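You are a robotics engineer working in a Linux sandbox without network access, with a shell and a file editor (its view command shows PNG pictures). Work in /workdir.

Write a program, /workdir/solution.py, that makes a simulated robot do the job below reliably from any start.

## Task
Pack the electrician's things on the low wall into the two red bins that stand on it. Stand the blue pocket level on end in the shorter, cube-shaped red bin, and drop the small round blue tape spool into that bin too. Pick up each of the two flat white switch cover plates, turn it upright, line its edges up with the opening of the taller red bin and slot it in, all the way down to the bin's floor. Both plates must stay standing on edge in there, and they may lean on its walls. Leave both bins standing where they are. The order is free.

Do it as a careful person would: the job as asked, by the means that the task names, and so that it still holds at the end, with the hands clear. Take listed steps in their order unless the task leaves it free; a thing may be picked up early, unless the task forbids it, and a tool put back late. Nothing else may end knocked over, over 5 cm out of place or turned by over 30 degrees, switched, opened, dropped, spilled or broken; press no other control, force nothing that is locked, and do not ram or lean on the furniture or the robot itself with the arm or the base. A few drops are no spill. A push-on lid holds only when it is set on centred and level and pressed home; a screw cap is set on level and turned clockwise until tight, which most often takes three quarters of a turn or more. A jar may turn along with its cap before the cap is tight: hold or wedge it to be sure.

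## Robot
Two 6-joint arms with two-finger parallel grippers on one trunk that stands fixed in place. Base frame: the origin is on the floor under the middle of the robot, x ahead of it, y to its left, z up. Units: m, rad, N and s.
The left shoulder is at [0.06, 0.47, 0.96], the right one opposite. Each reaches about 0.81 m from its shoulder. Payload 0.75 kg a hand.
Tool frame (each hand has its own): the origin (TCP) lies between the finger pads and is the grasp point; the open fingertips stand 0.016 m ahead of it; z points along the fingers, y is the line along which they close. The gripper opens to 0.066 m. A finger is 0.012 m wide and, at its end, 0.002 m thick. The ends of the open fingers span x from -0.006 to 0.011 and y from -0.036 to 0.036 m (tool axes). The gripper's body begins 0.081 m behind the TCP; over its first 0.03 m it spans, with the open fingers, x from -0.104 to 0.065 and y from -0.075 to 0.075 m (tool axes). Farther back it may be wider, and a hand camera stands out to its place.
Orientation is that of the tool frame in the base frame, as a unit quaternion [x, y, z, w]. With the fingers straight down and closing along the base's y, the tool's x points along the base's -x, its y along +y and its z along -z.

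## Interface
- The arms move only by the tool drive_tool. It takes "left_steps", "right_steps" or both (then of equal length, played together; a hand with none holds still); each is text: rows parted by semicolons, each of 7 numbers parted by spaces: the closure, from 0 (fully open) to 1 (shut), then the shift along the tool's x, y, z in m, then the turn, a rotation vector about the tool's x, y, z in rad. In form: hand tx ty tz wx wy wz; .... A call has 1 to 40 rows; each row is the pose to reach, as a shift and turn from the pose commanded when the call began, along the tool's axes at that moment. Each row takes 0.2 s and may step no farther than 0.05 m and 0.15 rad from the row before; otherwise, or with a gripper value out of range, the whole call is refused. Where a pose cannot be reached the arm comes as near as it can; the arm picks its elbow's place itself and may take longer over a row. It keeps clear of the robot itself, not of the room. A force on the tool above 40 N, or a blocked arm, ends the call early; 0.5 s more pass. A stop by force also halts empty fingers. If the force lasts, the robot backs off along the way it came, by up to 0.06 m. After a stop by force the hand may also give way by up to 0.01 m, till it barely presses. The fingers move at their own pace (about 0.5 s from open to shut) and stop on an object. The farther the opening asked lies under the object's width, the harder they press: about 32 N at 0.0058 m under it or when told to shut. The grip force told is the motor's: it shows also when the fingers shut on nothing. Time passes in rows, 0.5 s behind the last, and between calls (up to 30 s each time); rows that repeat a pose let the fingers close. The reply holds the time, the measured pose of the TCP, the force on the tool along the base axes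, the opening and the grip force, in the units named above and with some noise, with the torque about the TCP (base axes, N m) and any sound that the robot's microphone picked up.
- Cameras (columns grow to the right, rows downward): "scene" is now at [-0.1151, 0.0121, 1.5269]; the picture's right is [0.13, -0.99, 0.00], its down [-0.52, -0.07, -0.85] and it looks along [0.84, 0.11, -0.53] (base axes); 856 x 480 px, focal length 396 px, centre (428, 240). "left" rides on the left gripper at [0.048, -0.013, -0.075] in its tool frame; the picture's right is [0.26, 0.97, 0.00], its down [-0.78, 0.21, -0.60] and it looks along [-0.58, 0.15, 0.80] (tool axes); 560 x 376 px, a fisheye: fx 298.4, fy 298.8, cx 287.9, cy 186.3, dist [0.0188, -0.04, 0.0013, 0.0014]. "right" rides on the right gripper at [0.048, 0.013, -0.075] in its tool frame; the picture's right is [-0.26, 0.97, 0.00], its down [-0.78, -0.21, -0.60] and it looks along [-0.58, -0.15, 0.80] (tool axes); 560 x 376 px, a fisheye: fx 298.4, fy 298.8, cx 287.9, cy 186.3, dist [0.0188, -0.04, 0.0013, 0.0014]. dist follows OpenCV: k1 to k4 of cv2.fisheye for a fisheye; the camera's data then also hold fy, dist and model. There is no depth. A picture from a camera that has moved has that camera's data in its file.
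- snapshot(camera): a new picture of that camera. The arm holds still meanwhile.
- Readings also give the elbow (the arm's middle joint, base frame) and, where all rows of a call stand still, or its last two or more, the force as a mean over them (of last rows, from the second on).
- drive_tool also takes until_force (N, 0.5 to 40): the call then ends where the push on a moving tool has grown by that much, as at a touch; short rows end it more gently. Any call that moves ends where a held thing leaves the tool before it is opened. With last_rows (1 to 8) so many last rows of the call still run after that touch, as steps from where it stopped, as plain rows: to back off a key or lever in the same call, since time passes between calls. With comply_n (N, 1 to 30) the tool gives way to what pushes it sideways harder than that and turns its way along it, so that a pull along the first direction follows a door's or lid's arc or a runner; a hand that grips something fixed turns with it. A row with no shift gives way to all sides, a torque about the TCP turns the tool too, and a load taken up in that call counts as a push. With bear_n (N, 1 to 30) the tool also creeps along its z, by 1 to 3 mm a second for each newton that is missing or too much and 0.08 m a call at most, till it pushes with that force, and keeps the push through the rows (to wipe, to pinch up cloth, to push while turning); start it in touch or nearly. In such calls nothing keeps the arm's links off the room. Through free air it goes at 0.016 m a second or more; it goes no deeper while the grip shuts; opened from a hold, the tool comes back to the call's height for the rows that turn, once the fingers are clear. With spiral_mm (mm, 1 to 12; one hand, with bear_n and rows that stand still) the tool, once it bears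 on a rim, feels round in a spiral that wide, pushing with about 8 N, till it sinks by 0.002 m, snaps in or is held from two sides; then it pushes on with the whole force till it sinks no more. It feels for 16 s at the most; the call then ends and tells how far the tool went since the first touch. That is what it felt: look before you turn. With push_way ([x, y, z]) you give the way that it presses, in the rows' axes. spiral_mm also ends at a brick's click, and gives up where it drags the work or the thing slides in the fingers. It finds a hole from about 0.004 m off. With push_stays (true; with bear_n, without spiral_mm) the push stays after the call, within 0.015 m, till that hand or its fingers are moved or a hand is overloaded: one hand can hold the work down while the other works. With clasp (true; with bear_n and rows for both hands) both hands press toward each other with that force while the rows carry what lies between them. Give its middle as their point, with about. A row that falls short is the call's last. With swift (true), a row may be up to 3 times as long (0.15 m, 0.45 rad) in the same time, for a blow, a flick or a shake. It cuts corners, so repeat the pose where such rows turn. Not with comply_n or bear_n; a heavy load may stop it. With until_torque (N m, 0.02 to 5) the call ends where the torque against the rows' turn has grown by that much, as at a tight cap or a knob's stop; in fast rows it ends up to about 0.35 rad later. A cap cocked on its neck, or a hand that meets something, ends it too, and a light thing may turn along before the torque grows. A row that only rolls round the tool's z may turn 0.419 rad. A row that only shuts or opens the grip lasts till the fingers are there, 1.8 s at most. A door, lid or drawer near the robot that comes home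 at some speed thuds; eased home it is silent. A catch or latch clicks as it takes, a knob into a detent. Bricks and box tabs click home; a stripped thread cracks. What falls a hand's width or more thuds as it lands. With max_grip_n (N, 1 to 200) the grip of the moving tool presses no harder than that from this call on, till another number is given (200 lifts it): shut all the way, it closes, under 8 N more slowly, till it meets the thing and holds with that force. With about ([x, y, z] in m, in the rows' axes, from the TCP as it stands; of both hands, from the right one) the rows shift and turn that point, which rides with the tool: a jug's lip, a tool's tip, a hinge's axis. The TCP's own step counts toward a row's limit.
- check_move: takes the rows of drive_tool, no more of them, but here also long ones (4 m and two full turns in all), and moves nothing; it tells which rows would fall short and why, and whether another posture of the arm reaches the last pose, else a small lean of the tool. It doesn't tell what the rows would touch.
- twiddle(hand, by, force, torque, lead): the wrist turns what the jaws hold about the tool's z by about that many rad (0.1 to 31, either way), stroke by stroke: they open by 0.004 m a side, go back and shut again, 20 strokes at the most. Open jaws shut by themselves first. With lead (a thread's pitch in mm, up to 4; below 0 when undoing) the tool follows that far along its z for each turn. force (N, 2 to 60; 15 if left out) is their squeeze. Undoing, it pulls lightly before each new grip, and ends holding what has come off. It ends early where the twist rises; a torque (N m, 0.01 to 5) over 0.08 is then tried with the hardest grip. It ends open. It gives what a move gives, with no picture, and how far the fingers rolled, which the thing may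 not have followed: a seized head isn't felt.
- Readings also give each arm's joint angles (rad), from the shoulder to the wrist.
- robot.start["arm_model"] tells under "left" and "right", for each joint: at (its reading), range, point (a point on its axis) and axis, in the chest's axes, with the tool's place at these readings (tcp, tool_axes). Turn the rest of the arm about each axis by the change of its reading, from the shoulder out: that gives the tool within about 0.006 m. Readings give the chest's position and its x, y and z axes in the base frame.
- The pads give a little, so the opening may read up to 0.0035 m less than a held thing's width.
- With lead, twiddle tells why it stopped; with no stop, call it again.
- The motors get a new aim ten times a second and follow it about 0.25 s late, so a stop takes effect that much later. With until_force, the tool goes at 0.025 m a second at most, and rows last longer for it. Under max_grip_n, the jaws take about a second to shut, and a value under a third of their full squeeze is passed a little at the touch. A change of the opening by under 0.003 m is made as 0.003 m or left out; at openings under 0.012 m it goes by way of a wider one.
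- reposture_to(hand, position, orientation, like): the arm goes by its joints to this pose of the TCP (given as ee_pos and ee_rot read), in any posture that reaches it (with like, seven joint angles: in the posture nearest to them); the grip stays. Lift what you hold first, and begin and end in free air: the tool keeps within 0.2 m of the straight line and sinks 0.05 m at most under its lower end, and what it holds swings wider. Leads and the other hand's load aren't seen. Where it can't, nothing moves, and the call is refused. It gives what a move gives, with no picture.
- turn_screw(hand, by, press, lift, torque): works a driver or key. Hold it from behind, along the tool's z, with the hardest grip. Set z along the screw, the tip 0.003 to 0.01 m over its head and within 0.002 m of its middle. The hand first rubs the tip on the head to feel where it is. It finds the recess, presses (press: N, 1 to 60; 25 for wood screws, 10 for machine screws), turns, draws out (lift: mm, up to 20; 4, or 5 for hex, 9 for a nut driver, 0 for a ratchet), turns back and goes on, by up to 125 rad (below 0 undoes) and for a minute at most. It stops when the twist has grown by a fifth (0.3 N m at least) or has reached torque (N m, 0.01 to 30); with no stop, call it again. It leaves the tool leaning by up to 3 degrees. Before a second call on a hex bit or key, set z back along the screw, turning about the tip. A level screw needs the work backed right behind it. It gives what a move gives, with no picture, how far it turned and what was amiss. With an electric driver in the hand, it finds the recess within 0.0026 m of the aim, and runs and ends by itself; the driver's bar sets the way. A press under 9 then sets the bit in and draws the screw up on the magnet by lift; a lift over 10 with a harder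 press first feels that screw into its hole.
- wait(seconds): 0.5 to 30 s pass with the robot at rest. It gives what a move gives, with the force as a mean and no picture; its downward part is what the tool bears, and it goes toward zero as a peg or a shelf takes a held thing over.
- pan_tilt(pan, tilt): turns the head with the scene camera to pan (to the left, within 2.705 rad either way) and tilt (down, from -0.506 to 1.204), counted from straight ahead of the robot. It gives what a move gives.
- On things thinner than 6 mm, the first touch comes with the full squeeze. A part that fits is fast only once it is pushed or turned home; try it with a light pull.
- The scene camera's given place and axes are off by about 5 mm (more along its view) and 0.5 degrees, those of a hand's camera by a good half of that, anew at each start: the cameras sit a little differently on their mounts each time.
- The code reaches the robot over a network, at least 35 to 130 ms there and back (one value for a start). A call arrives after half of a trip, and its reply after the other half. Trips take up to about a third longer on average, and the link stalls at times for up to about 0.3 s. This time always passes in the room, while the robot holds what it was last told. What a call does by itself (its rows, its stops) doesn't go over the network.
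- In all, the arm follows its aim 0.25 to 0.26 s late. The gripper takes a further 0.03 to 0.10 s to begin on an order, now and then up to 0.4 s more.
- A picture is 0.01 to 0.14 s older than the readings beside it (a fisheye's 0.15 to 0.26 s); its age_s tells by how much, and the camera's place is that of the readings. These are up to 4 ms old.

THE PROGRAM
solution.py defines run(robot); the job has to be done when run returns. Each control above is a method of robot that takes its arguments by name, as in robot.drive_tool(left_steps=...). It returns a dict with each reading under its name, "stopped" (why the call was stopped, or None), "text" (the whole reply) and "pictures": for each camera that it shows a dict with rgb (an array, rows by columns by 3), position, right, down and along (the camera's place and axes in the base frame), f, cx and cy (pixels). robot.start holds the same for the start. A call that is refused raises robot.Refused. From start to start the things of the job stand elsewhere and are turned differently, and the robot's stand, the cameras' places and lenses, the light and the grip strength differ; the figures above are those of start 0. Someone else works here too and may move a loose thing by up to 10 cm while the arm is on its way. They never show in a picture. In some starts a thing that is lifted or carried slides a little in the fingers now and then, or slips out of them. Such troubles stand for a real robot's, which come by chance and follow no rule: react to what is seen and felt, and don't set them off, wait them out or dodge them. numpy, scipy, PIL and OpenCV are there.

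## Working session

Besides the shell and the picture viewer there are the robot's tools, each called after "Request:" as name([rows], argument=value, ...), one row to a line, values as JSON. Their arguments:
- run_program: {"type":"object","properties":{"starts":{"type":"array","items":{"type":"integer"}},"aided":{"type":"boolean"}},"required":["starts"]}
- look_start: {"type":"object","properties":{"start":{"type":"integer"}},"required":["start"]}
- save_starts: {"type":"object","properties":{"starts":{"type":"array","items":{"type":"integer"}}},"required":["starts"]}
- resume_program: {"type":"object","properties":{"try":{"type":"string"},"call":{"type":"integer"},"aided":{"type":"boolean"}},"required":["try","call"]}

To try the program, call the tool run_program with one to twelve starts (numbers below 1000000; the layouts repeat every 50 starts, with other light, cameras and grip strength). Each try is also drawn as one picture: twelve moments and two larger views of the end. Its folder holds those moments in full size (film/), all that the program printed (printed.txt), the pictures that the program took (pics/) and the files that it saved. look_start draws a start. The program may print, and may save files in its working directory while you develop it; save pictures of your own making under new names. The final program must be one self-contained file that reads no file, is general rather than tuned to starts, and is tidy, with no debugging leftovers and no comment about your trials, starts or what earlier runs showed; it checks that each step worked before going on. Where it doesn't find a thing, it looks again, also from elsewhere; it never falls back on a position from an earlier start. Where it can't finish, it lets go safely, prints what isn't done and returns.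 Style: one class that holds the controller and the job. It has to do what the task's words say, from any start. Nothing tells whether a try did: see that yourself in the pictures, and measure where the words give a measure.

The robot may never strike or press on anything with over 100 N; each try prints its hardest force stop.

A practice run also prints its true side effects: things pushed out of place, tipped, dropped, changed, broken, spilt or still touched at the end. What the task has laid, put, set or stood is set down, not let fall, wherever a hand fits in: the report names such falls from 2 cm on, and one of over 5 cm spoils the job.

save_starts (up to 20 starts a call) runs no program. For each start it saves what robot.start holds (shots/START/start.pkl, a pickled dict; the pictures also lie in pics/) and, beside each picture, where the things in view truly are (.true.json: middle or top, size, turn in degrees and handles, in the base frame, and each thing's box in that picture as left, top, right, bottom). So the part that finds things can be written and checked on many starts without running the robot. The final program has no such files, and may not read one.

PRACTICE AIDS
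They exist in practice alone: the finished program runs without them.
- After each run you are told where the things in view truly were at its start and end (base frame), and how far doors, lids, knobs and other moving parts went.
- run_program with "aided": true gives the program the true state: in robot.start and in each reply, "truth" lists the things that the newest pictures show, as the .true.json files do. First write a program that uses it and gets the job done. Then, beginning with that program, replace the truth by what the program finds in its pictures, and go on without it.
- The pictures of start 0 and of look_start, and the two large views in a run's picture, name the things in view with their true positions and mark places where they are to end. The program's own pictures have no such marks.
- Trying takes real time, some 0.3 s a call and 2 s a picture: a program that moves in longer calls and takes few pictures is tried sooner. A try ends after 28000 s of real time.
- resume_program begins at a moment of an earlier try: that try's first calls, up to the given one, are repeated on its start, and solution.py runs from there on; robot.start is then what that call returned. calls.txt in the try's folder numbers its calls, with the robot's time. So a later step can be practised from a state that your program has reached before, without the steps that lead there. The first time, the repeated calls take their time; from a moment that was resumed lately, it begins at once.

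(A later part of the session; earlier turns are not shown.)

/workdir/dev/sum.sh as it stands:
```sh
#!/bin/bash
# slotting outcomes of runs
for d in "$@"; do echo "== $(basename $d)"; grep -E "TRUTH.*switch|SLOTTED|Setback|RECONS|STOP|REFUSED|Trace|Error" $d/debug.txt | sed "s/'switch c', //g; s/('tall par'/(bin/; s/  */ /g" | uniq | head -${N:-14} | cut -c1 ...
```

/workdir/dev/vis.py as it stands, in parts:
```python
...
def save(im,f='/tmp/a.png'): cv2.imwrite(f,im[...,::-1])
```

```bash
cd /workdir/dev; sed -n 260,500p p4_exec.py; cat p5_run.py; cat x4.py; cat harness.py
```

```text
                      costs(y + np.array([0, -0.015, 0.015, -0.04, 0.04, -0.08, 0.08]), 0.05, y))

    # ------------------------------------------------------------ the level and the spool

    def pack_level(self):
        hand, level, cube = "left", self.level, self.cube
        self.take_turn(hand)
        if not level.packed:
            self.calibrate(hand, level, cube)
            if not level.holder:
                if level.lay_at is not None:
                    self.find_side(hand)
                self.pick(hand, level, lambda: self.plan_level(hand))
            plan = self.arrive(hand, lambda: self.plan_standing(hand, level.pose), cube, level, second_look=True)
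            self.put_in(hand, plan, (2, 3), feel=0.016)
            self.arms[hand].way_out = [self.stand_off(hand, self.tool(hand), -0.06 * self.tool(hand)[:3, 2])]
            self.back_out(hand)
        self.find_standing(self.peer(hand, cube).view)

    def find_side(self, hand):
        """Finds out which of its sides the level lies on, once it has been handled."""
        level, found = self.level, []
        x, y, heading = *level.pose[:2, 3], heading_of(level.pose[:3, 0])
        self.travel(hand, self.viewpoint(hand, level.pose[:3, 3], 5, 0.2))
        view = self.take(hand)
        for level.model in MODELS["level"], MODELS["level on its side"]:
            lying = frame((x, y, WALL_TOP + level.model.size[2] / 2), Z * heading)
            found.append((self.trial(view, level, lying, self.play(level)), level.model))
        best, level.model = max(found, key=lambda pair: pair[0].score)
        self.put(level, best.pose, self.play(level))
        self.absorb(view)

    def find_standing(self, view):
        """Makes sure that the level is in the cube bin, and finds out how it stands there."""
        level, cube, spread = self.level, self.cube, [0.003, 0.003, 0.001] + [3 * DEG] * 3
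        stood, length = cube.pose @ level.inside, level.model.size[0]
        if self.choose(view, level, [stood], spread).match < 0.5:
            foot = np.array([*carried(stood, X * length / 2)[:2], WALL_TOP + BIN_FLOOR])
            guesses = [stood]
            for heading, roll in itertools.product(np.arange(0, 360, 20) * DEG, (0, math.pi / 2)):
                way, spot = cube.pose[:3, :2].T @ spin(Z, heading)[:3, 0], carried(inverse(cube.pose), foot)[:2]
                reach = np.min((cube.model.size[:2] / 2 - 0.016 - spot * np.sign(way)) / (np.abs(way) + 1e-6))
                guesses.append(frame(foot, Z * heading) @ spin(Y, math.atan2(reach, cube.model.size[2]))
                               @ frame(Z * length / 2) @ hanging(roll))
            if self.choose(view, level, guesses, spread).match < 0.4:
                level.packed, level.pose = False, None
                raise Setback("the level isn't seen in the cube bin")
        level.inside = inverse(cube.pose) @ level.pose

    def relay_spool(self):
        """The right hand moves the spool to where the left one reaches it."""
        hand, spool = "right", self.spool
        self.take_turn(hand)
        self.calibrate(hand, *[thing for thing in (self.tall, spool) if thing.pose is not None and not thing.holder])
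        if not spool.holder:
            self.pick(hand, spool, lambda: self.plan_spool(hand, spool.pose))
        self.lay_down(hand, costs((0.04, 0.055), 0.05, 0.055), costs(np.arange(-0.04, 0.13, 0.02), 0.01, 0.06),
                      for_other=True)

    def pack_spool(self):
        hand, spool, cube = "left", self.spool, self.cube
        if spool.holder == "right" or not (spool.holder or spool.packed or self.plan_spool(hand, spool.pose)):
            self.relay_spool()
        self.take_turn(hand)
        if not spool.packed:
            self.calibrate(hand, cube)
            if not spool.holder:
                self.pick(hand, spool, lambda: self.plan_spool(hand, spool.pose))
            self.put_in(hand, self.arrive(hand, lambda: self.plan_drop(hand), cube, spool), (2,))
            spool.pose = None
            self.back_out(hand)
        inside = self.peer(hand, cube)
        if self.level.packed:
            self.find_standing(inside.view)
            beside = np.isinf(first_hit(placed(self.level.model.body, self.level.pose), inside.eye, inside.rays, 0.004))
            inside.free &= beside.reshape(inside.free.shape)
        if np.mean(inside.free & (tinge("blue", cv2.blur(inside.rgb, (3, 3))) > 0)) < 0.012:
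            spool.packed = False
            raise Setback("the spool isn't seen in the cube bin")

    # ------------------------------------------------------------ the plates

    def stroke(self, hand, plate, hold):
        """Slides a plate under two fingertips, one stroke of the way to where it can be pinched."""
        plan = self.arrive(hand, lambda: self.plan_sliding(hand, plate, hold), plate)
        self.arms[hand].way_out = plan.poses[:1]
        self.follow(hand, [frame(Z * 0.008) @ plate.pose @ plan.hold])
        self.confirm(hand, plate)
        self.follow(hand, [frame(-Z * 0.004) @ plate.pose @ plan.hold], 0.025)
        self.confirm(hand, plate)
        start, grip = plate.pose, inverse(plate.pose) @ self.tool(hand)
        grip = frame((*grip[:2, 3], plan.hold[2, 3] - 0.004)) @ frame(turn=turn_of(grip))
        self.arms[hand].way_out = [self.stand_off(hand, plan.finish @ grip, Z * 0.044)]
        self.follow(hand, [between(start, plan.finish, share) @ grip for share in np.linspace(0, 1, 6)[1:]], 0.05)
        self.back_out(hand)
        view = self.take(hand)
        guesses = [frame(plan.finish[:3, 3], turn_of(between(start, plan.finish, share))) for share in (1, 0.8, 0.55)]
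        if self.choose(view, plate, guesses + [start], self.play(plate)).worst < 0.5:
            plate.missed = True
            raise Setback(f"the {plate.name} didn't slide as planned")
        self.absorb(view)

    def fetch_plate(self, hand, plate):
        """Slides a plate's end out over the wall's edge and pinches it there."""
        slotting = self.plan_slotting(hand, plate, [(angle * 0.00002, self.plate_hold(angle)) for angle in range(0, 76, 15)])
        if not slotting:
            raise Setback(f"no way found to slot the {plate.name} in")
        for _ in range(8):
            if self.plan_pickup(hand, plate, plate.pose, slotting.hold):
                return self.pick(hand, plate, lambda: self.plan_pickup(hand, plate, plate.pose, slotting.hold, 0.002))
            self.stroke(hand, plate, slotting.hold)
        raise Setback(f"the {plate.name} doesn't get to the wall's edge")

    def pack_plate(self, plate):
        hand, tall = "right", self.tall
        self.take_turn(hand)
        if not plate.packed:
            self.calibrate(hand, tall, plate)
            if not plate.holder:
                self.fetch_plate(hand, plate)
            plan = self.arrive(hand, lambda: self.plan_slotting(hand, plate, [(0, inverse(plate.pose))]), tall, plate,
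                               second_look=True)
            self.put_in(hand, plan, (2, 4))
            plate.stand = plan.stand
            above = self.stand_off(hand, self.tool(hand), Z * 0.055)
            self.arms[hand].way_out = [above, self.stand_off(hand, above, Z * 0.01 - 0.04 * self.toward(hand, above))]
            self.back_out(hand)
        self.find_slotted(self.peer(hand, tall), plate)

    def find_slotted(self, inside, plate):
        """Makes sure that a plate is in the tall bin, and finds out how it has come to rest."""
        rgb = cv2.blur(inside.rgb, (3, 3))
        if np.mean(inside.free & (rgb[..., 1] > 0.55 * (rgb[..., 0] + 5))) < 0.02:
            plate.packed, plate.pose = False, None
            raise Setback(f"the {plate.name} isn't seen in the tall bin")
        tall, half, (turn, aside, lean) = self.tall, plate.model.size / 2, plate.stand
        walls = first_hit(placed(tall.model.body, tall.pose), inside.eye, inside.rays)
        top = abs(spin(Z, turn)[:2, 1] @ tall.model.size[:2]) / 2 - BIN_WALL - 1.3 * half[2]
        stacked = 2.1 * half[2] * all(other.packed for other in self.plates)

        def detail(picture):
            fine = cv2.GaussianBlur(picture, None, 0.8) - cv2.GaussianBlur(picture, None, 4)
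            return unit((fine * inside.free).ravel())

        def resting(foot, side, skew):
            return self.slotted(turn + skew * DEG, foot, abs(side) * math.asin((side * (top - stacked) - foot) / (2 * half[0])))

        def drawn(pose):
            """How the plate would look: fading downward, with a dark slot."""
            hit = first_hit(placed(plate.model.body, pose), inside.eye, inside.rays)
            spots = carried(inverse(pose), inside.eye + np.minimum(hit, 1)[:, None] * inside.rays)
            slot = np.all(np.abs(spots[:, :2]) < (0.008, 0.004), axis=1)
            return ((0.62 - 7 * spots[:, 0] - 1.3 * slot) * (hit < walls)).reshape(inside.free.shape)

        seen = detail(np.sqrt(inside.rgb[..., 1]))
        skews = costs((-3, 0, 3), 0.002)
        outcomes = choices(costs(aside + np.linspace(-0.0125, 0.0125, 11), 3, aside), costs((-1, 0, 1), 0.04, np.sign(lean)), skews)
        for side in (-1, 1):
            outcomes += choices({side * (0.004 - top): 0.03, side * (0.009 - top): 0.03}, {side: 0}, skews)
        _, best = max(outcomes, key=lambda pair: seen @ detail(drawn(tall.pose @ resting(*pair[1]))) - pair[0])
        self.stow(plate, resting(*best))

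    # ------------------------------------------------------------ the job

    def prepare(self):
        for hand in HANDS:
            self.swing(hand, self.parking(hand))
            self.sight_fingers(hand)
        self.survey()

    def recover(self):
        """Gets the hands out of tight places and finds out where the things are."""
        for hand in HANDS:
            load = self.held(hand)
            if load and not self.gripping(hand):
                load.pose = load.holder = None
            self.back_out(hand)
            if not self.held(hand):
                if self.arms[hand].gap == 0:
                    self.set_gap(hand, FULL_GAP)
                self.park(hand)
        self.survey()
        if any(self.held(hand) and self.bin_for(self.held(hand)).pose is None for hand in HANDS):
            self.clear_hands()
            self.survey()

    def persist(self, step, tries):
        """Tries a step till it works, looking at everything afresh after each setback."""
        for _ in range(tries):
            try:
                if self.upset and self.wall.pose is not None:
                    self.recover()
                self.upset = False
                step()
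                return
            except (Setback, self.robot.Refused) as setback:
                print(f"Setback: {setback}")
                self.upset = True

    def pack(self, thing):
        for needed in (self.bin_for(thing), thing):
            if needed.pose is None and not needed.packed:
                raise Setback(f"the {needed.name} isn't found")
        if thing is self.level:
            self.pack_level()
        elif thing is self.spool:
            self.pack_spool()
        else:
            self.pack_plate(thing)
        thing.done = True

    def empty_hands(self):
        for hand in HANDS:
            if self.held(hand):
                self.put_back(hand)

    def clear_hands(self):
        self.empty_hands()
        for hand in HANDS:
            self.park(hand)

    def work(self):
        """The level goes in before the spool, which would lie in its way; the plate nearer to its bin before the other."""
        self.persist(self.prepare, 3)
        for last_round in (False, True):
            plates = sorted(self.plates, key=lambda plate: math.inf if plate.pose is None else -plate.pose[1, 3])
            for thing in (self.level, self.spool, *plates):
                if not thing.done and (thing is not self.spool or self.level.done or last_round):
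                    self.persist(partial(self.pack, thing), 5)
                    self.persist(self.empty_hands, 3)
        self.persist(self.clear_hands, 3)
        for thing in (self.level, self.spool, *self.plates):
            if not (thing.done and thing.packed):
                print(f"Not done: the {thing.name} isn't packed.")
            elif thing is not self.spool and slant_of(thing.pose) > 30 * DEG:
                print(f"The {thing.name} is in its bin, but has come to lean by over 30 degrees.")


def run(robot):
    Packer(robot).work()
def experiment(P): P.work()

VERBOSE=False
import builtins
_LOG=open('debug.txt','w')
def dbg(*a):
    builtins.print(*a,file=_LOG); _LOG.flush()
def print(*a):
    dbg(*a); builtins.print(*a)
class Dev(Packer):
    def __init__(s,robot):
        super().__init__(robot); s.log=[]; s.n=0; s.calls=0; s.truth=None; s.t0=time.time(); s.views=[]
    def order(s,control,**a):
        try: r=super().order(control,**a)
        except s.robot.Refused as e:
            s.calls+=1; dbg('   REFUSED',s.calls,control,str(e)[:200]); raise
        s.calls+=1
        if 'truth' in r and control=='snapshot': s.truth=r['truth']
        if control!='snapshot':
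            s.log.append(dict(n=s.calls,control=control,args=a,reply={k:v for k,v in r.items() if k not in('pictures','truth')},
              goal={h:s.arms[h].goal.copy() for h in HANDS},ways={h:s.arms[h].ways.copy() for h in HANDS},trim={h:s.arms[h].trim.copy() for h in HANDS},held={h:bool(s.held(h)) for h in HANDS}))
            if r.get('stopped'): dbg('   STOP',s.calls,r['stopped'])
            if 'sound' in r.get('text','').lower() or 'thud' in r.get('text',''): dbg('   SOUND',s.calls,[l for l in r['text'].split('\n') if 'sound' in l.lower() or 'thud' in l])
        return r
    def take(s,camera):
        v=super().take(camera); s.n+=1; v.n=s.n; v.truth=s.truth
        s.views.append(dict(n=s.n,view=Record(**{**v.__dict__,'image':v.image.astype(np.float16),'free':v.free.astype(np.float16)}),state=s.state.copy(),cov=s.covariance.copy(),things={k:(None if t.pose is None else t.pose.copy(),t.holder) for k,t in s.things.items()},
            extra={k:dict(packed=t.packed,inside=t.inside,stand=t.stand) for k,t in s.things.items()},reading={k:v for k,v in s.reading.items() if k not in('pictures','truth')}))
        return v
    def fit(s,view,only=None):
        r=super().fit(view,only); s.last=r; return r
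    def absorb(s,view):
        super().absorb(view); r=s.last
        cv2.imwrite('v%02d_%s.jpg'%(view.n,view.camera),overlay(s,view,r.report,1.3),[1,88])
        cmp={n:(d,y) for n,d,y,k,t in compare(s,s.true(view))}
        dbg(' v%02d c%d %s sur %.0f'%(view.n,s.calls,view.camera,r.surprise),' '.join('%s %.2f/%d%s;'%(n[:4],q.worst,q.shown,' (%.0f,%.0f,%.0f,%.0f°)'%(*cmp[n][0],cmp[n][1]) if n in cmp else '') for n,q in r.report.items() if q.shown>3))
        return view
    def true(s,view):
        return view.truth if isinstance(view.truth,list) else (view.truth or {}).get('things',[]) if view.truth else []
    def peer(s,h,vessel):
        r=super().peer(h,vessel)
        tr=[k for k in s.true(r.view) if 'centre' in k and k['name'] in TRUE_NAME.values() and np.linalg.norm(k['centre'][:2]-vessel.pose[:2,3])<.06]
        dbg('   TRUTH v%d'%r.view.n,[(k['name'][:8],tuple(float(x) for x in np.round(k['centre'],3)),k.get('yaw')) for k in tr])
        s.inside=r
        return r
    def find_slotted(s,inside,plate):
        super().find_slotted(inside,plate); T=plate.inside
        tr=[carried(inverse(s.tall.pose),np.array(k['centre'])-np.array(b['centre'])+s.tall.pose[:3,3]) for k in s.true(inside.view) if 'plate' in k['name'] and k['centre'][2]>.9 for b in s.true(inside.view) if b['name']=='tall parts bin' and 'centre' in b]
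        dbg('   SLOTTED',plate.name,'planned',np.round(np.array(plate.stand)*[1/DEG,1e3,1/DEG]),'est',np.round(T[:3,3]*1e3),'lean %.0f'%(slant_of(T)/DEG),'true',*[np.round(t*1e3) for t in tr])
    def choose(s,v,t,poses,spread):
        r=super().choose(v,t,poses,spread)
        if t.packed: dbg('   LEVEL of %d match %.2f worst %.2f shown %d lean %.0f'%(len(poses),r.match,r.worst,r.shown,math.acos(min(1,abs(r.pose[2,0])))/DEG))
        return r
    def pack_spool(s):
        s.inside=None
        try: super().pack_spool()
        finally:
            if s.inside: dbg('   SPOOL blue %.3f'%np.mean(s.inside.free&(tinge("blue",cv2.blur(s.inside.rgb,(3,3)))>0)))
    def follow(s,h,poses,speed=.08):
        super().follow(h,poses,speed)
        if VERBOSE: s.err(h,'c%d'%s.calls)
    def reconsider(s,v,t,m):
        p=t.pose; r=super().reconsider(v,t,m)
        dbg('   RECONSIDER v%d'%v.n,t.name,'%.2f/%.2f/%d'%(m.match,m.worst,m.shown),r,'moved %.0f mm %.0f°'%(apart(p,t.pose)[0]*1e3,apart(p,t.pose)[1]/DEG))
        return r
    def route(s,h,a,b):
        r=super().route(h,a,b)
        if s.held(h): dbg('   ROUTE',[tuple(int(x) for x in carried(s.tool_at(h,q),s.held(h).pose[:3,3])*1e3) for q in [a]+r])
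        return r
    def release(s,h,g):
        s.err(h,'release'); return super().release(h,g)
    def set_gap(s,h,g,**o):
        super().set_gap(h,g,**o); dbg('   c%d gap %.3f -> %.4f'%(s.calls,g,s.reading[h+'_finger_gap']))
    def arrive(s,h,mk,*th,**o):
        def m():
            t=time.time(); p=mk(); dbg('  PLAN',th[0].name,'%.1fs'%(time.time()-t),p and ('cl %.4f'%p.clearance,np.round(p.q,2),getattr(p,'choice',''))); return p
        return super().arrive(h,m,*th,**o)
    def err(s,h,tag=''):
        a=s.tool(h); b=s.tool_at(h,s.arms[h].goal)
        dbg('   %s %s at %s err %s %.1f° F %s gap %.4f'%(tag,h,np.round(a[:3,3],4),np.round((a-b)[:3,3]*1e3,1),apart(a,b)[1]/DEG,s.reading[h+'_contact_force'],s.reading[h+'_finger_gap']))
    def dump(s):
        pickle.dump(dict(log=s.log,views=s.views,start={k:v for k,v in s.robot.start.items() if k not in('pictures','truth')}),open('log.pkl','wb'))
        print('calls',s.calls,'pictures',s.n,'real %.0f s'%(time.time()-s.t0),'sim',s.reading['time_s'])
        dbg('offsets',np.round(s.state[18:30]/DEG,1))

def run(robot):
    P=Dev(robot)
    try: experiment(P)
    except Exception: print(traceback.format_exc())
    P.dump()
```

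Request:
run_program(starts=[5,6,10,11,12,14,24,26], aided=true)

```text
start 5: the program ran to its end; ended at 325 s after 262 calls; force stops 0; side effects: none; picture: runs/022_start5/film.png
truly, at the start (base frame, m): pocket level middle [0.57, 0.271, 0.883], turned -87.0 degrees; thread tape spool middle [0.562, 0.087, 0.878], turned 61.0 degrees; switch cover plate middle [0.576, -0.325, 0.875], turned 169.0 degrees; switch cover plate middle [0.56, -0.447, 0.875], turned -90.0 degrees; tall parts bin middle [0.571, -0.123, 0.939], turned -64.0 degrees; shed door key middle [0.531, 0.619, 0.873], turned to -0.0 degrees (shut -22.0, open 22.0); side door key middle [0.57, 0.639, 0.873], turned to 0.0 degrees (shut -22.0, open 22.0); key bunch middle [0.57, 0.557, 0.879], turned -90.0 degrees
truly, at the end (base frame, m): pocket level middle [0.595, 0.395, 0.961], turned -44.0 degrees; parts bin top [0.57, 0.42, 0.876], turned -90.0 degrees; thread tape spool middle [0.561, 0.429, 0.882], turned 63.0 degrees; switch cover plate middle [0.559, -0.099, 0.932], turned 118.0 degrees; tall parts bin top [0.57, -0.123, 0.876], turned -64.0 degrees; switch cover plate middle [0.579, -0.144, 0.93], turned 116.0 degrees; bottle cap middle [0.575, -0.691, 1.162], turned -90.0 degrees; steel water bottle middle [0.575, -0.691, 0.997], turned -90.0 degrees; sealed wire nut pack middle [0.564, -0.576, 0.906], turned -100.0 degrees; shed door key middle [0.531, 0.619, 0.873], turned to -0.0 degrees (shut -22.0, open 22.0); parts bin middle [0.57, 0.42, 0.919], turned -90.0 degrees; key bunch middle [0.57, 0.557, 0.879], turned -90.0 degrees; side door key middle [0.57, 0.639, 0.873], turned to 0.0 degrees (shut -22.0, open 22.0)
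truly, parts that move: shed door key turns from -22 (shut) to 22 (open) degrees: -0 at the start, -0 to -0 on the way, -0 at the end; side door key turns from -22 (shut) to 22 (open) degrees: 0 at the start, 0 to 0 on the way, 0 at the end; front door key turns from -22 (shut) to 22 (open) degrees: 0 at the start, 0 to 0 on the way, 0 at the end
calls 262 pictures 59 real 273 s sim 324.6

start 6: the program ran to its end; ended at 294 s after 262 calls; force stops 0; side effects: none; picture: runs/022_start6/film.png
truly, at the start (base frame, m): pocket level middle [0.58, 0.259, 0.883], turned -92.0 degrees; thread tape spool middle [0.552, 0.081, 0.878], turned -26.0 degrees; switch cover plate middle [0.562, -0.302, 0.875], turned -1.0 degrees; switch cover plate middle [0.56, -0.447, 0.875], turned -90.0 degrees; bottle cap middle [0.575, -0.69, 1.162], turned -90.0 degrees; sealed wire nut pack middle [0.564, -0.576, 0.906], turned -100.0 degrees; steel water bottle middle [0.575, -0.69, 0.997], turned -90.0 degrees; shed door key middle [0.531, 0.619, 0.873], turned to -0.0 degrees (shut -22.0, open 22.0); side door key middle [0.57, 0.639, 0.873], turned to 0.0 degrees (shut -22.0, open 22.0); key bunch middle [0.57, 0.557, 0.879], turned -90.0 degrees
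truly, at the end (base frame, m): pocket level middle [0.597, 0.451, 0.961], turned -134.0 degrees; parts bin top [0.574, 0.427, 0.876], turned 84.0 degrees; thread tape spool middle [0.56, 0.417, 0.882], turned 53.0 degrees; switch cover plate middle [0.551, -0.092, 0.933], turned -27.0 degrees; bottle cap middle [0.575, -0.69, 1.162], turned -90.0 degrees; steel water bottle middle [0.575, -0.69, 0.997], turned -90.0 degrees; sealed wire nut pack middle [0.564, -0.576, 0.906], turned -100.0 degrees; shed door key middle [0.531, 0.619, 0.873], turned to -0.0 degrees (shut -22.0, open 22.0); parts bin middle [0.574, 0.427, 0.919], turned 84.0 degrees; key bunch middle [0.57, 0.557, 0.879], turned -90.0 degrees; side door key middle [0.57, 0.639, 0.873], turned to 0.0 degrees (shut -22.0, open 22.0); front door key middle [0.609, 0.619, 0.873], turned to 0.0 degrees (shut -22.0, open 22.0)
truly, parts that move: shed door key turns from -22 (shut) to 22 (open) degrees: -0 at the start, -0 to -0 on the way, -0 at the end; side door key turns from -22 (shut) to 22 (open) degrees: 0 at the start, 0 to 0 on the way, 0 at the end; front door key turns from -22 (shut) to 22 (open) degrees: 0 at the start, 0 to 0 on the way, 0 at the end
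Setback: the level isn't where it was
calls 262 pictures 62 real 246 s sim 293.7

start 10: the program ran to its end; ended at 292 s after 251 calls; force stops 0; side effects: none; picture: runs/022_start10/film.png
truly, at the start (base frame, m): pocket level middle [0.586, 0.26, 0.883], turned -78.0 degrees; thread tape spool middle [0.55, 0.095, 0.878], turned -77.0 degrees; switch cover plate middle [0.559, -0.317, 0.875], turned 148.0 degrees; switch cover plate middle [0.56, -0.447, 0.875], turned -90.0 degrees; tall parts bin middle [0.579, -0.154, 0.939], turned -94.0 degrees
truly, at the end (base frame, m): pocket level middle [0.606, 0.423, 0.961], turned 135.0 degrees; parts bin top [0.577, 0.44, 0.876], turned -170.0 degrees; thread tape spool middle [0.568, 0.448, 0.882], turned -74.0 degrees; switch cover plate middle [0.577, -0.154, 0.933], turned 177.0 degrees; tall parts bin top [0.579, -0.154, 0.876], turned -94.0 degrees; bottle cap middle [0.575, -0.69, 1.162], turned -90.0 degrees; steel water bottle middle [0.575, -0.69, 0.997], turned -90.0 degrees; sealed wire nut pack middle [0.564, -0.576, 0.906], turned -100.0 degrees; shed door key middle [0.531, 0.619, 0.873], turned to -0.0 degrees (shut -22.0, open 22.0); parts bin middle [0.577, 0.44, 0.919], turned -170.0 degrees; key bunch middle [0.57, 0.557, 0.879], turned -90.0 degrees; side door key middle [0.57, 0.639, 0.873], turned to 0.0 degrees (shut -22.0, open 22.0)
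truly, parts that move: shed door key turns from -22 (shut) to 22 (open) degrees: -0 at the start, -0 to -0 on the way, -0 at the end; side door key turns from -22 (shut) to 22 (open) degrees: 0 at the start, 0 to 0 on the way, 0 at the end; front door key turns from -22 (shut) to 22 (open) degrees: 0 at the start, 0 to 0 on the way, 0 at the end
calls 251 pictures 57 real 241 s sim 292.4

start 11: the program ran to its end; ended at 385 s after 323 calls; force stops 0; side effects: none; picture: runs/022_start11/film.png
truly, at the start (base frame, m): pocket level middle [0.575, 0.204, 0.883], turned 60.0 degrees; thread tape spool middle [0.577, 0.033, 0.878], turned 3.0 degrees; switch cover plate middle [0.55, -0.33, 0.875], turned -90.0 degrees; switch cover plate middle [0.56, -0.447, 0.875], turned -90.0 degrees; tall parts bin middle [0.58, -0.07, 0.939], turned -102.0 degrees
truly, at the end (base frame, m): pocket level middle [0.584, 0.45, 0.961], turned -136.0 degrees; parts bin top [0.557, 0.433, 0.876], turned -16.0 degrees; thread tape spool middle [0.559, 0.418, 0.882], turned 98.0 degrees; tall parts bin top [0.579, -0.07, 0.876], turned -102.0 degrees; bottle cap middle [0.575, -0.69, 1.162], turned -90.0 degrees; steel water bottle middle [0.575, -0.69, 0.997], turned -90.0 degrees; sealed wire nut pack middle [0.557, -0.577, 0.906], turned -94.0 degrees; shed door key middle [0.531, 0.619, 0.873], turned to -0.0 degrees (shut -22.0, open 22.0); parts bin middle [0.557, 0.433, 0.919], turned -16.0 degrees; key bunch middle [0.57, 0.557, 0.879], turned -90.0 degrees; side door key middle [0.57, 0.639, 0.873], turned to 0.0 degrees (shut -22.0, open 22.0)
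truly, parts that move: shed door key turns from -22 (shut) to 22 (open) degrees: -0 at the start, -0 to -0 on the way, -0 at the end; side door key turns from -22 (shut) to 22 (open) degrees: 0 at the start, 0 to 0 on the way, 0 at the end; front door key turns from -22 (shut) to 22 (open) degrees: 0 at the start, 0 to 0 on the way, 0 at the end
Setback: the level isn't where it was
The second plate is in its bin, but has come to lean by over 30 degrees.
calls 323 pictures 81 real 308 s sim 385.4

start 12: the program ran to its end; ended at 371 s after 298 calls; force stops 0; side effects: none; picture: runs/022_start12/film.png
truly, at the start (base frame, m): pocket level middle [0.573, 0.269, 0.883], turned -59.0 degrees; thread tape spool middle [0.583, 0.106, 0.878], turned -150.0 degrees; switch cover plate middle [0.55, -0.33, 0.875], turned -90.0 degrees; switch cover plate middle [0.56, -0.447, 0.875], turned -90.0 degrees; tall parts bin middle [0.569, -0.069, 0.939], turned -57.0 degrees; shed door key middle [0.531, 0.619, 0.873], turned to -0.0 degrees (shut -22.0, open 22.0); side door key middle [0.57, 0.639, 0.873], turned to 0.0 degrees (shut -22.0, open 22.0); key bunch middle [0.57, 0.557, 0.879], turned -90.0 degrees
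truly, at the end (base frame, m): pocket level middle [0.611, 0.42, 0.961], turned 134.0 degrees; parts bin top [0.582, 0.434, 0.876], turned -166.0 degrees; thread tape spool middle [0.569, 0.439, 0.882], turned -151.0 degrees; switch cover plate middle [0.589, -0.088, 0.932], turned -59.0 degrees; tall parts bin top [0.576, -0.064, 0.876], turned -59.0 degrees; bottle cap middle [0.575, -0.69, 1.162], turned -90.0 degrees; steel water bottle middle [0.575, -0.69, 0.997], turned -90.0 degrees; sealed wire nut pack middle [0.564, -0.576, 0.906], turned -100.0 degrees; shed door key middle [0.531, 0.619, 0.873], turned to -0.0 degrees (shut -22.0, open 22.0); key bunch middle [0.57, 0.557, 0.879], turned -90.0 degrees; parts bin middle [0.582, 0.434, 0.919], turned -166.0 degrees; side door key middle [0.57, 0.639, 0.873], turned to 0.0 degrees (shut -22.0, open 22.0)
truly, parts that move: shed door key turns from -22 (shut) to 22 (open) degrees: -0 at the start, -0 to -0 on the way, -0 at the end; side door key turns from -22 (shut) to 22 (open) degrees: 0 at the start, 0 to 0 on the way, 0 at the end; front door key turns from -22 (shut) to 22 (open) degrees: 0 at the start, 0 to 0 on the way, 0 at the end
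Setback: a path is out of the right arm's reach
calls 298 pictures 72 real 295 s sim 370.6

start 14: the program ran to its end; ended at 366 s after 300 calls; force stops 0; side effects: none; picture: runs/022_start14/film.png
truly, at the start (base frame, m): pocket level middle [0.59, 0.243, 0.883], turned -108.0 degrees; thread tape spool middle [0.567, 0.096, 0.878], turned 119.0 degrees; switch cover plate middle [0.563, -0.204, 0.875], turned -134.0 degrees; switch cover plate middle [0.56, -0.447, 0.875], turned -90.0 degrees; tall parts bin middle [0.569, -0.055, 0.939], turned 121.0 degrees; parts bin middle [0.574, 0.444, 0.919], turned -93.0 degrees
truly, at the end (base frame, m): pocket level middle [0.597, 0.471, 0.961], turned -131.0 degrees; parts bin top [0.574, 0.444, 0.876], turned -93.0 degrees; thread tape spool middle [0.57, 0.432, 0.882], turned -157.0 degrees; tall parts bin top [0.569, -0.055, 0.876], turned 122.0 degrees; bottle cap middle [0.575, -0.691, 1.162], turned -90.0 degrees; steel water bottle middle [0.575, -0.691, 0.997], turned -90.0 degrees; sealed wire nut pack middle [0.564, -0.576, 0.906], turned -100.0 degrees; shed door key middle [0.531, 0.619, 0.873], turned to -0.0 degrees (shut -22.0, open 22.0); parts bin middle [0.574, 0.444, 0.919], turned -93.0 degrees; key bunch middle [0.57, 0.557, 0.879], turned -90.0 degrees; side door key middle [0.57, 0.639, 0.873], turned to 0.0 degrees (shut -22.0, open 22.0)
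truly, parts that move: shed door key turns from -22 (shut) to 22 (open) degrees: -0 at the start, -0 to -0 on the way, -0 at the end; side door key turns from -22 (shut) to 22 (open) degrees: 0 at the start, 0 to 0 on the way, 0 at the end; front door key turns from -22 (shut) to 22 (open) degrees: 0 at the start, 0 to 0 on the way, 0 at the end
calls 300 pictures 71 real 303 s sim 365.6

start 24: the program ran to its end; ended at 377 s after 330 calls; force stops 0; side effects: none; picture: runs/022_start24/film.png
truly, at the start (base frame, m): pocket level middle [0.588, 0.228, 0.883], turned -96.0 degrees; thread tape spool middle [0.592, 0.05, 0.878], turned 126.0 degrees; switch cover plate middle [0.558, -0.317, 0.875], turned 157.0 degrees; switch cover plate middle [0.56, -0.447, 0.875], turned -90.0 degrees; tall parts bin middle [0.562, -0.181, 0.939], turned -149.0 degrees; shed door key middle [0.531, 0.619, 0.873], turned to -0.0 degrees (shut -22.0, open 22.0); side door key middle [0.57, 0.639, 0.873], turned to 0.0 degrees (shut -22.0, open 22.0); key bunch middle [0.57, 0.557, 0.879], turned -90.0 degrees
truly, at the end (base frame, m): pocket level middle [0.583, 0.393, 0.961], turned 130.0 degrees; parts bin top [0.559, 0.415, 0.876], turned 0.0 degrees; thread tape spool middle [0.546, 0.423, 0.882], turned 132.0 degrees; switch cover plate middle [0.575, -0.198, 0.931], turned -58.0 degrees; tall parts bin top [0.559, -0.182, 0.876], turned -148.0 degrees; bottle cap middle [0.575, -0.69, 1.162], turned -90.0 degrees; steel water bottle middle [0.575, -0.69, 0.997], turned -90.0 degrees; shed door key middle [0.531, 0.619, 0.873], turned to -0.0 degrees (shut -22.0, open 22.0); sealed wire nut pack middle [0.568, -0.576, 0.906],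 turned -105.0 degrees; parts bin middle [0.559, 0.415, 0.919], turned 0.0 degrees; key bunch middle [0.57, 0.557, 0.879], turned -90.0 degrees; side door key middle [0.57, 0.639, 0.873], turned to 0.0 degrees (shut -22.0, open 22.0)
truly, parts that move: shed door key turns from -22 (shut) to 22 (open) degrees: -0 at the start, -0 to -0 on the way, -0 at the end; side door key turns from -22 (shut) to 22 (open) degrees: 0 at the start, 0 to 0 on the way, 0 at the end; front door key turns from -22 (shut) to 22 (open) degrees: 0 at the start, 0 to 0 on the way, 0 at the end
Setback: the spool isn't where it was
Setback: the spool isn't where it was
Setback: the spool isn't where it was
Setback: the fingers didn't close on the spool
The second plate is in its bin, but has come to lean by over 30 degrees.
calls 330 pictures 75 real 307 s sim 377.2

start 26: the program ran to its end; ended at 354 s after 316 calls; force stops 0; side effects: none; picture: runs/022_start26/film.png
truly, at the start (base frame, m): pocket level middle [0.567, 0.225, 0.883], turned -36.0 degrees; thread tape spool middle [0.548, 0.081, 0.878], turned 180.0 degrees; switch cover plate middle [0.574, -0.28, 0.875], turned 95.0 degrees; switch cover plate middle [0.56, -0.447, 0.875], turned -90.0 degrees; tall parts bin middle [0.577, -0.085, 0.939], turned 152.0 degrees; parts bin middle [0.558, 0.366, 0.919], turned -162.0 degrees
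truly, at the end (base frame, m): pocket level middle [0.539, 0.336, 0.961], turned 38.0 degrees; parts bin top [0.558, 0.366, 0.876], turned -162.0 degrees; thread tape spool middle [0.565, 0.378, 0.882], turned 146.0 degrees; switch cover plate middle [0.593, -0.095, 0.929], turned -27.0 degrees; tall parts bin top [0.577, -0.087, 0.876], turned 153.0 degrees; switch cover plate middle [0.565, -0.08, 0.933], turned 148.0 degrees; bottle cap middle [0.575, -0.69, 1.162], turned -90.0 degrees; steel water bottle middle [0.575, -0.69, 0.997], turned -90.0 degrees; shed door key middle [0.531, 0.619, 0.873], turned to -0.0 degrees (shut -22.0, open 22.0); sealed wire nut pack middle [0.564, -0.576, 0.906], turned -100.0 degrees; key bunch middle [0.57, 0.557, 0.879], turned -90.0 degrees; parts bin middle [0.558, 0.366, 0.919], turned -162.0 degrees; side door key middle [0.57, 0.639, 0.873], turned to 0.0 degrees (shut -22.0, open 22.0)
truly, parts that move: shed door key turns from -22 (shut) to 22 (open) degrees: -0 at the start, -0 to -0 on the way, -0 at the end; side door key turns from -22 (shut) to 22 (open) degrees: 0 at the start, 0 to 0 on the way, 0 at the end; front door key turns from -22 (shut) to 22 (open) degrees: 0 at the start, 0 to 0 on the way, 0 at the end
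calls 316 pictures 79 real 302 s sim 354.4
```

```bash
cd /workdir/dev; N=16 W=190 ./sum.sh ../runs/022_start*
```

```text
== 022_start10
 RECONSIDER v21 cube bin 0.66/0.43/108 True moved 3 mm 0°
 RECONSIDER v33 second plate 0.54/0.24/22 True moved 9 mm 4°
 TRUTH v39 [((0.577, -0.154, 0.933), -3.0), (bin, (0.579, -0.154, 0.939), -94.0)]
 SLOTTED second plate planned [0. 0. 5.] est [ 0. 2. -6.] lean 0 true [-0. 2. -6.]
 TRUTH v57 [((0.577, -0.154, 0.933), 177.0), ((0.552, -0.152, 0.932), -4.0), (bin, (0.579, -0.154, 0.939), -94.0)]
 SLOTTED first plate planned [ 0. 10. 5.] est [ 0. 3. -6.] lean 0 true [-0. 2. -6.] [ 0. 27. -7.]
== 022_start11
 RECONSIDER v6 level 0.01/0.00/146 False moved 0 mm 0°
Setback: the level isn't where it was
 RECONSIDER v54 second plate 0.59/0.33/18 False moved 0 mm 0°
 TRUTH v59 [((0.559, -0.06, 0.932), -12.0), (bin, (0.58, -0.07, 0.939), -102.0)]
 SLOTTED second plate planned [0. 2. 5.] est [ 0. 4. -17.] lean 35 true [ 6. 23. -7.]
 RECONSIDER v76 first plate 0.49/0.27/13 False moved 0 mm 0°
 TRUTH v81 [((0.559, -0.06, 0.932), -12.0), ((0.572, -0.067, 0.929), 168.0), (bin, (0.579, -0.07, 0.939), -102.0)]
 SLOTTED first plate planned [ 0. -22. 6.] est [ 0. 7. -12.] lean 25 true [ 6. 22. -7.] [ 2. 7. -10.]
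== 022_start12
 RECONSIDER v10 level 0.84/0.53/76 False moved 0 mm 0°
 RECONSIDER v12 level 0.85/0.54/75 False moved 0 mm 0°
 RECONSIDER v13 level 0.76/0.41/57 False moved 0 mm 0°
 RECONSIDER v49 tall bin 0.59/0.36/136 True moved 3 mm 1°
 TRUTH v49 [((0.585, -0.091, 0.932), -57.0), (bin, (0.571, -0.069, 0.939), -56.0)]
 SLOTTED second plate planned [270. -5. -12.] est [-26. 0. -9.] lean 17 true [-26. 0. -7.]
Setback: a path is out of the right arm's reach
 RECONSIDER v72 tall bin 0.56/0.35/140 True moved 6 mm 2°
 TRUTH v72 [((0.589, -0.088, 0.932), -59.0), ((0.565, -0.047, 0.93), -59.0), (bin, (0.576, -0.064, 0.939), -59.0)]
 SLOTTED first plate planned [270. -1. 5.] est [22. 1. -9.] lean 15 true [-27. 1. -7.] [20. 1. -9.]
== 022_start14
 RECONSIDER v24 second plate 0.80/0.15/99 True moved 3 mm 0°
 TRUTH v41 [((0.555, -0.032, 0.932), 122.0), (bin, (0.569, -0.055, 0.939), 122.0)]
 SLOTTED second plate planned [270. 7. 6.] est [26. -0. -9.] lean 17 true [27. -0. -7.]
 TRUTH v71 [((0.555, -0.032, 0.932), 122.0), ((0.559, -0.039, 0.931), 121.0), (bin, (0.569, -0.055, 0.939), 122.0)]
 SLOTTED first plate planned [270. -3. 6.] est [ 18. -0. -10.] lean 19 true [27. -0. -7.] [19. 0. -8.]
== 022_start24
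 RECONSIDER v10 level 0.75/0.45/93 True moved 6 mm 1°
 RECONSIDER v17 spool 0.11/0.09/102 False moved 0 mm 0°
Setback: the spool isn't where it was
 RECONSIDER v19 spool 0.11/0.09/102 False moved 0 mm 0°
Setback: the spool isn't where it was
 RECONSIDER v21 spool 0.12/0.10/102 False moved 0 mm 0°
Setback: the spool isn't where it was
Setback: the fingers didn't close on the spool
 TRUTH v49 [((0.576, -0.198, 0.931), -59.0), (bin, (0.561, -0.182, 0.939), -149.0)]
 SLOTTED second plate planned [ 0. -0. -5.] est [ 0. -4. -17.] lean 35 true [ 5. -21. -8.]
 TRUTH v75 [((0.575, -0.198, 0.931), -58.0), ((0.548, -0.153, 0.933), -58.0), (bin, (0.559, -0.182, 0.939), -148.0)]
 SLOTTED first plate planned [ 0. 12. 6.] est [ 1. -16. -9.] lean 16 true [ 5. -22. -8.] [ 6. 31. -6.]
== 022_start26
 TRUTH v53 [((0.593, -0.095, 0.928), -27.0), (bin, (0.577, -0.087, 0.939), 153.0)]
 SLOTTED first plate planned [270. 5. 5.] est [-19. 0. -12.] lean 25 true [-18. -0. -11.]
 TRUTH v79 [((0.593, -0.095, 0.929), -27.0), ((0.565, -0.08, 0.933), 148.0), (bin, (0.577, -0.087, 0.939), 153.0)]
 SLOTTED second plate planned [270. 5. 5.] est [15. -1. -6.] lean 0 true [-18. -0. -10.] [14. -1. -6.]
== 022_start5
 REFUSED 31 reposture_to it found no way there; nothing moved
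 REFUSED 35 reposture_to it found no way there; nothing moved
 TRUTH v37 [((0.559, -0.099, 0.932), 118.0), (bin, (0.57, -0.123, 0.939), -64.0)]
 SLOTTED second plate planned [270. 7. 5.] est [27. -0. -9.] lean 15 true [26. -0. -7.]
 TRUTH v59 [((0.559, -0.099, 0.932), 118.0), ((0.579, -0.144, 0.93), 116.0), (bin, (0.57, -0.123, 0.939), -64.0)]
 SLOTTED first plate planned [270. -1. -5.] est [-20. 1. -9.] lean 17 true [26. -1. -7.] [-23. 1. -9.]
== 022_start6
 RECONSIDER v7 level 0.00/0.00/160 False moved 0 mm 0°
Setback: the level isn't where it was
 TRUTH v40 [((0.552, -0.093, 0.933), -23.0), (bin, (0.555, -0.097, 0.939), -111.0)]
 SLOTTED second plate planned [0. 0. 5.] est [ 0. 5. -6.] lean 0 true [ 3. 4. -6.]
 TRUTH v62 [((0.551, -0.092, 0.933), -27.0), ((0.528, -0.086, 0.933), -22.0), (bin, (0.555, -0.096, 0.939), -112.0)]
 SLOTTED first plate planned [ 0. 12. 5.] est [ 0. 4. -6.] lean 0 true [ 2. 5. -6.] [-0. 29. -6.]
```

```bash
cd /workdir/dev; sed -n 1,200p ../runs/022_start24/debug.txt | cut -c1-230 | sed -n 20,70p; cat sheet.py; ls ../runs/022_start24 | head -100 | tr '\n' ' '
```

```text
 v15 c55 left sur 0 leve 0.77/77 (3,2,-1,-68°);
   release left at [0.5718 0.3947 1.0011] err [ 0.4 -1.4  6.8] 0.9° F [1.4, -1.0, 8.7] gap 0.0313
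   c62 gap 0.052 -> 0.0513
   c64 gap 0.066 -> 0.0660
 v16 c69 left sur 4 cube 0.85/116 (1,3,0,0°); leve 0.71/75 (2,3,-0,-77°); spoo 0.11/30 (19,2,0,0°);
   TRUTH v16 [('pocket l', (0.583, 0.393, 0.961), 133.0), ('parts bi', (0.559, 0.415, 0.919), 0.0)]
   LEVEL of 1 match 0.66 worst 0.60 shown 76 lean 4
  PLAN spool 0.0s ('cl 0.0095', array([0.66, 0.7 , 1.07, 0.  , 0.69, 0.01]), '')
   RECONSIDER v17 spool 0.11/0.09/102 False moved 0 mm 0°
Setback: the spool isn't where it was
 v18 c80 scene sur 2 wall 0.97/41; tall 0.84/52; cube 0.76/38 (1,3,0,0°); leve 0.83/22 (5,4,-0,52°); spoo 0.46/24 (19,2,0,0°); firs 0.93/29 (2,-5,-0,0°); seco 0.60/29 (5,-3,-0,0°);
  PLAN spool 0.0s ('cl 0.0095', array([0.66, 0.71, 1.07, 0.  , 0.69, 0.01]), '')
   RECONSIDER v19 spool 0.11/0.09/102 False moved 0 mm 0°
Setback: the spool isn't where it was
 v20 c91 scene sur 0 wall 0.97/41; tall 0.83/52; cube 0.73/39 (1,3,0,0°); leve 0.54/21 (7,0,-0,22°); spoo 0.48/24 (19,1,0,0°); firs 0.93/29 (2,-6,-0,0°); seco 0.65/29 (5,-4,-0,0°);
  PLAN spool 0.0s ('cl 0.0096', array([0.66, 0.71, 1.06, 0.  , 0.69, 0.01]), '')
   RECONSIDER v21 spool 0.12/0.10/102 False moved 0 mm 0°
Setback: the spool isn't where it was
 v22 c102 scene sur 0 wall 0.97/41; tall 0.84/52; cube 0.73/39 (1,3,0,0°); leve 0.52/21 (7,-0,-0,22°); spoo 0.47/24 (20,1,0,0°); firs 0.92/29 (2,-6,-0,0°); seco 0.65/29 (5,-4,-0,0°);
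  PLAN spool 0.0s ('cl 0.0097', array([0.66, 0.71, 1.06, 0.  , 0.69, 0.01]), '')
 v23 c107 left sur 0 tall 0.96/15 (2,-1,0,1°); spoo 0.10/102 (20,1,0,0°);
 v24 c110 left sur 0 tall 0.90/5 (2,-1,0,1°); spoo 0.11/122 (20,1,0,0°);
 v25 c113 left sur 0 spoo 0.30/118 (20,1,0,0°);
   c114 gap 0.000 -> 0.0335
   c115 gap 0.000 -> 0.0331
   c116 gap 0.066 -> 0.0660
Setback: the fingers didn't close on the spool
 v26 c123 scene sur 0 wall 0.97/41; tall 0.82/52; cube 0.73/39 (1,3,0,0°); leve 0.56/20 (7,-0,-0,22°); spoo 0.51/24 (7,1,0,0°); firs 0.93/29 (2,-6,-0,0°); seco 0.64/29 (5,-4,-0,0°);
  PLAN spool 0.0s ('cl 0.0115', array([0.66, 0.78, 0.86, 0.  , 0.95, 0.01]), '')
 v27 c127 left sur 5 tall 0.95/4 (2,-1,0,1°); spoo 0.85/107 (4,2,0,0°);
 v28 c130 left sur 2 spoo 0.82/123 (3,2,0,0°);
 v29 c133 left sur 3 spoo 0.87/127 (2,3,0,0°);
   c134 gap 0.000 -> 0.0408
   c135 gap 0.000 -> 0.0403
 v30 c138 left sur 2 tall 0.97/17 (2,-1,0,1°); spoo 0.93/98 (2,3,0,0°);
  PLAN cube bin 0.8s ('cl 0.0061', array([-0.03,  0.17,  1.59,  0.38,  0.97, -0.8 ]), '')
   ROUTE [(596, 58, 913), (489, 426, 1101), (549, 426, 1001)]
 v31 c142 left sur 3 wall 0.99/16; cube 0.78/61 (1,3,0,0°); leve 0.81/41 (7,-1,-0,22°); spoo 0.76/98 (1,4,2,0°);
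 v32 c146 left sur 2 wall 0.98/17; cube 0.91/53 (1,3,0,0°); leve 0.78/44 (6,-1,-0,22°); spoo 0.68/95 (1,4,1,0°);
   release left at [0.548  0.4271 0.9861] err [-0.9  0.3  3.2] 0.4° F [3.1, 0.3, 7.6] gap 0.0403
   c148 gap 0.060 -> 0.0603
   c150 gap 0.066 -> 0.0660
 v33 c154 left sur 2 cube 0.92/111 (2,3,1,-0°); leve 0.63/80 (6,-0,-0,25°);
   TRUTH v33 [('pocket l', (0.583, 0.393, 0.961), 130.0), ('thread t', (0.546, 0.423, 0.882), 132.0), ('parts bi', (0.559, 0.415, 0.919), 0.0)]
   LEVEL of 1 match 0.77 worst 0.67 shown 73 lean 7
   SPOOL blue 0.140
 v34 c159 right sur 3 wall 0.98/51; tall 0.90/106 (2,-1,0,1°); firs 0.94/82 (2,-4,-0,0°); seco 0.81/107 (3,-3,-0,0°);
 v35 c162 right sur 3 tall 0.94/109 (4,-2,0,0°); firs 0.94/55 (2,-4,-0,-0°); seco 0.96/84 (3,-3,-0,0°);
  PLAN second plate 0.2s ('cl 0.0104', array([0.28, 0.62, 1.07, 0.02, 1.46, 2.56]), '')
 v36 c165 right sur 4 tall 0.94/32 (4,-2,0,0°); firs 0.98/26 (2,-4,-0,-0°); seco 0.97/110 (3,-3,-0,0°);
 v37 c168 right sur 1 tall 0.97/23 (4,-2,0,0°); firs 0.98/30 (2,-4,-0,-0°); seco 0.78/98 (3,-3,-0,0°);
import sys,glob,os
from PIL import Image, ImageDraw
def sheet(files,cols=3,scale=1.0,out='/tmp/a.png'):
    ims=[Image.open(f).convert('RGB') for f in files]
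    w=int(max(i.width for i in ims)*scale); h=int(max(i.height for i in ims)*scale)
    W=Image.new('RGB',(w*cols,h*((len(ims)+cols-1)//cols)))
    for k,(i,f) in enumerate(zip(ims,files)):
        i=i.resize((int(i.width*scale),int(i.height*scale)),Image.LANCZOS); ImageDraw.Draw(i).text((3,3),os.path.basename(f),fill=(255,255,0))
        W.paste(i,(w*(k%cols),h*(k//cols)))
    W.save(out)
if __name__=='__main__':
    sheet(sys.argv[3:],int(sys.argv[1]),float(sys.argv[2]))
calls.txt debug.txt film film.png log.pkl pics printed.txt solution.py v03_scene.jpg v04_left.jpg v05_left.jpg v06_left.jpg v07_left.jpg v08_left.jpg v09_left.jpg v10_left.jpg v11_scene.jpg v12_left.jpg v13_scene.jpg v14_left.jpg v15_left.jpg v16_left.jpg v18_scene.jpg v20_scene.jpg v22_scene.jpg v23_left.jpg v24_left.jpg v25_left.jpg v26_scene.jpg v27_left.jpg v28_left.jpg v29_left.jpg v30_left.jpg v31_left.jpg v32_left.jpg v33_left.jpg v34_right.jpg v35_right.jpg v36_right.jpg v37_right.jpg v38_right.jpg v39_right.jpg v40_right.jpg v41_scene.jpg v42_scene.jpg v43_scene.jpg v44_scene.jpg v45_right.jpg v46_scene.jpg v47_right.jpg v48_right.jpg v49_right.jpg v50_right.jpg v51_right.jpg v52_right.jpg v53_right.jpg v54_right.jpg v55_right.jpg v56_right.jpg v57_right.jpg v58_right.jpg v59_right.jpg v60_right.jpg v61_right.jpg v62_right.jpg v63_right.jpg v64_right.jpg v65_right.jpg v66_right.jpg v67_scene.jpg v68_scene.jpg v69_scene.jpg v70_scene.jpg v71_right.jpg v72_scene.jpg v73_right.jpg v74_right.jpg v75_right.jpg 
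```

```bash
cd /workdir/dev; sed -n 1,19p ../runs/022_start24/debug.txt | cut -c1-230; cd ../runs/022_start24; python3 - <<'E'
from PIL import Image
ims=[Image.open(f) for f in ('v18_scene.jpg','v23_left.jpg','v27_left.jpg')]
W=Image.new('RGB',(1456,490+320))
W.paste(ims[1],(0,0));W.paste(ims[2],(728,0))
W.paste(ims[0].crop((300,150,785,257)).resize((1456,320),Image.LANCZOS),(0,490))
W.save('/tmp/a.png')
E
```

```text
 v03 c10 scene sur 2 wall 0.97/41; tall 0.83/52; cube 0.83/43 (4,0,0,2°); leve 0.74/39 (7,0,-0,0°); spoo 0.47/24 (23,0,0,0°); firs 0.92/29 (5,-6,-0,-0°); seco 0.62/29 (9,-5,-0,0°);
 v04 c13 left sur 5 wall 0.99/44; cube 0.81/135 (5,2,0,0°); leve 0.88/49 (6,-0,-0,-0°);
 v05 c16 left sur 5 cube 0.87/163 (3,2,0,0°); leve 0.86/87 (4,0,-0,-0°);
  PLAN level 0.6s ('cl 0.0099', array([ 0.25,  0.74,  0.82,  0.27,  1.47, -1.43]), '')
 v06 c21 left sur 3 tall 0.78/72; leve 0.82/137 (2,1,-0,-0°); spoo 0.09/43 (19,1,0,0°);
 v07 c24 left sur 4 tall 0.84/58; leve 0.92/144 (1,1,-0,-0°); spoo 0.11/44 (18,1,0,0°);
 v08 c27 left sur 0 tall 0.88/50 (-0,-1,1,1°); leve 0.96/142 (0,1,-0,-0°); spoo 0.04/45 (17,1,0,0°);
   c29 gap 0.000 -> 0.0313
 v09 c32 left sur 2 tall 0.78/40 (-0,-1,0,1°); leve 0.92/96 (-1,2,0,0°); spoo 0.01/25 (17,1,0,0°);
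  PLAN cube bin 0.0s ('cl 0.0164', array([ 0.23, -0.05,  1.99,  1.21, -0.28,  2.02]), '')
   ROUTE [(587, 229, 917), (587, 253, 995), (587, 277, 1026), (586, 300, 1047), (586, 324, 1063), (585, 348, 1073), (585, 372, 1079), (584, 396, 1070)]
   RECONSIDER v10 level 0.75/0.45/93 True moved 6 mm 1°
 v10 c41 left sur 1 cube 0.98/34 (-0,3,0,0°); leve 0.80/108 (0,2,-3,57°);
 v11 c43 scene sur 3 wall 0.97/40; tall 0.86/52; cube 0.73/27 (0,3,0,0°); leve 0.83/15 (3,3,0,77°); spoo 0.46/24 (17,1,0,0°); firs 0.93/29 (-0,-6,-0,0°); seco 0.63/29 (3,-4,-0,0°);
  PLAN cube bin 0.0s ('cl 0.0200', array([ 0.23, -0.06,  1.97,  1.36, -0.26,  1.87]), '')
   ROUTE [(586, 399, 1066), (584, 396, 1070)]
 v12 c46 left sur 1 cube 0.99/34 (0,3,0,0°); leve 0.80/106 (2,3,-1,-18°);
 v13 c48 scene sur 1 wall 0.97/40; tall 0.87/52; cube 0.75/28 (1,3,0,0°); leve 0.85/16 (2,4,0,-21°); spoo 0.47/24 (18,1,0,0°); firs 0.93/29 (0,-6,-0,-0°); seco 0.65/29 (3,-4,-0,0°);
 v14 c52 left sur 3 cube 0.92/34 (1,2,0,0°); leve 0.80/108 (3,3,-1,-45°);
```

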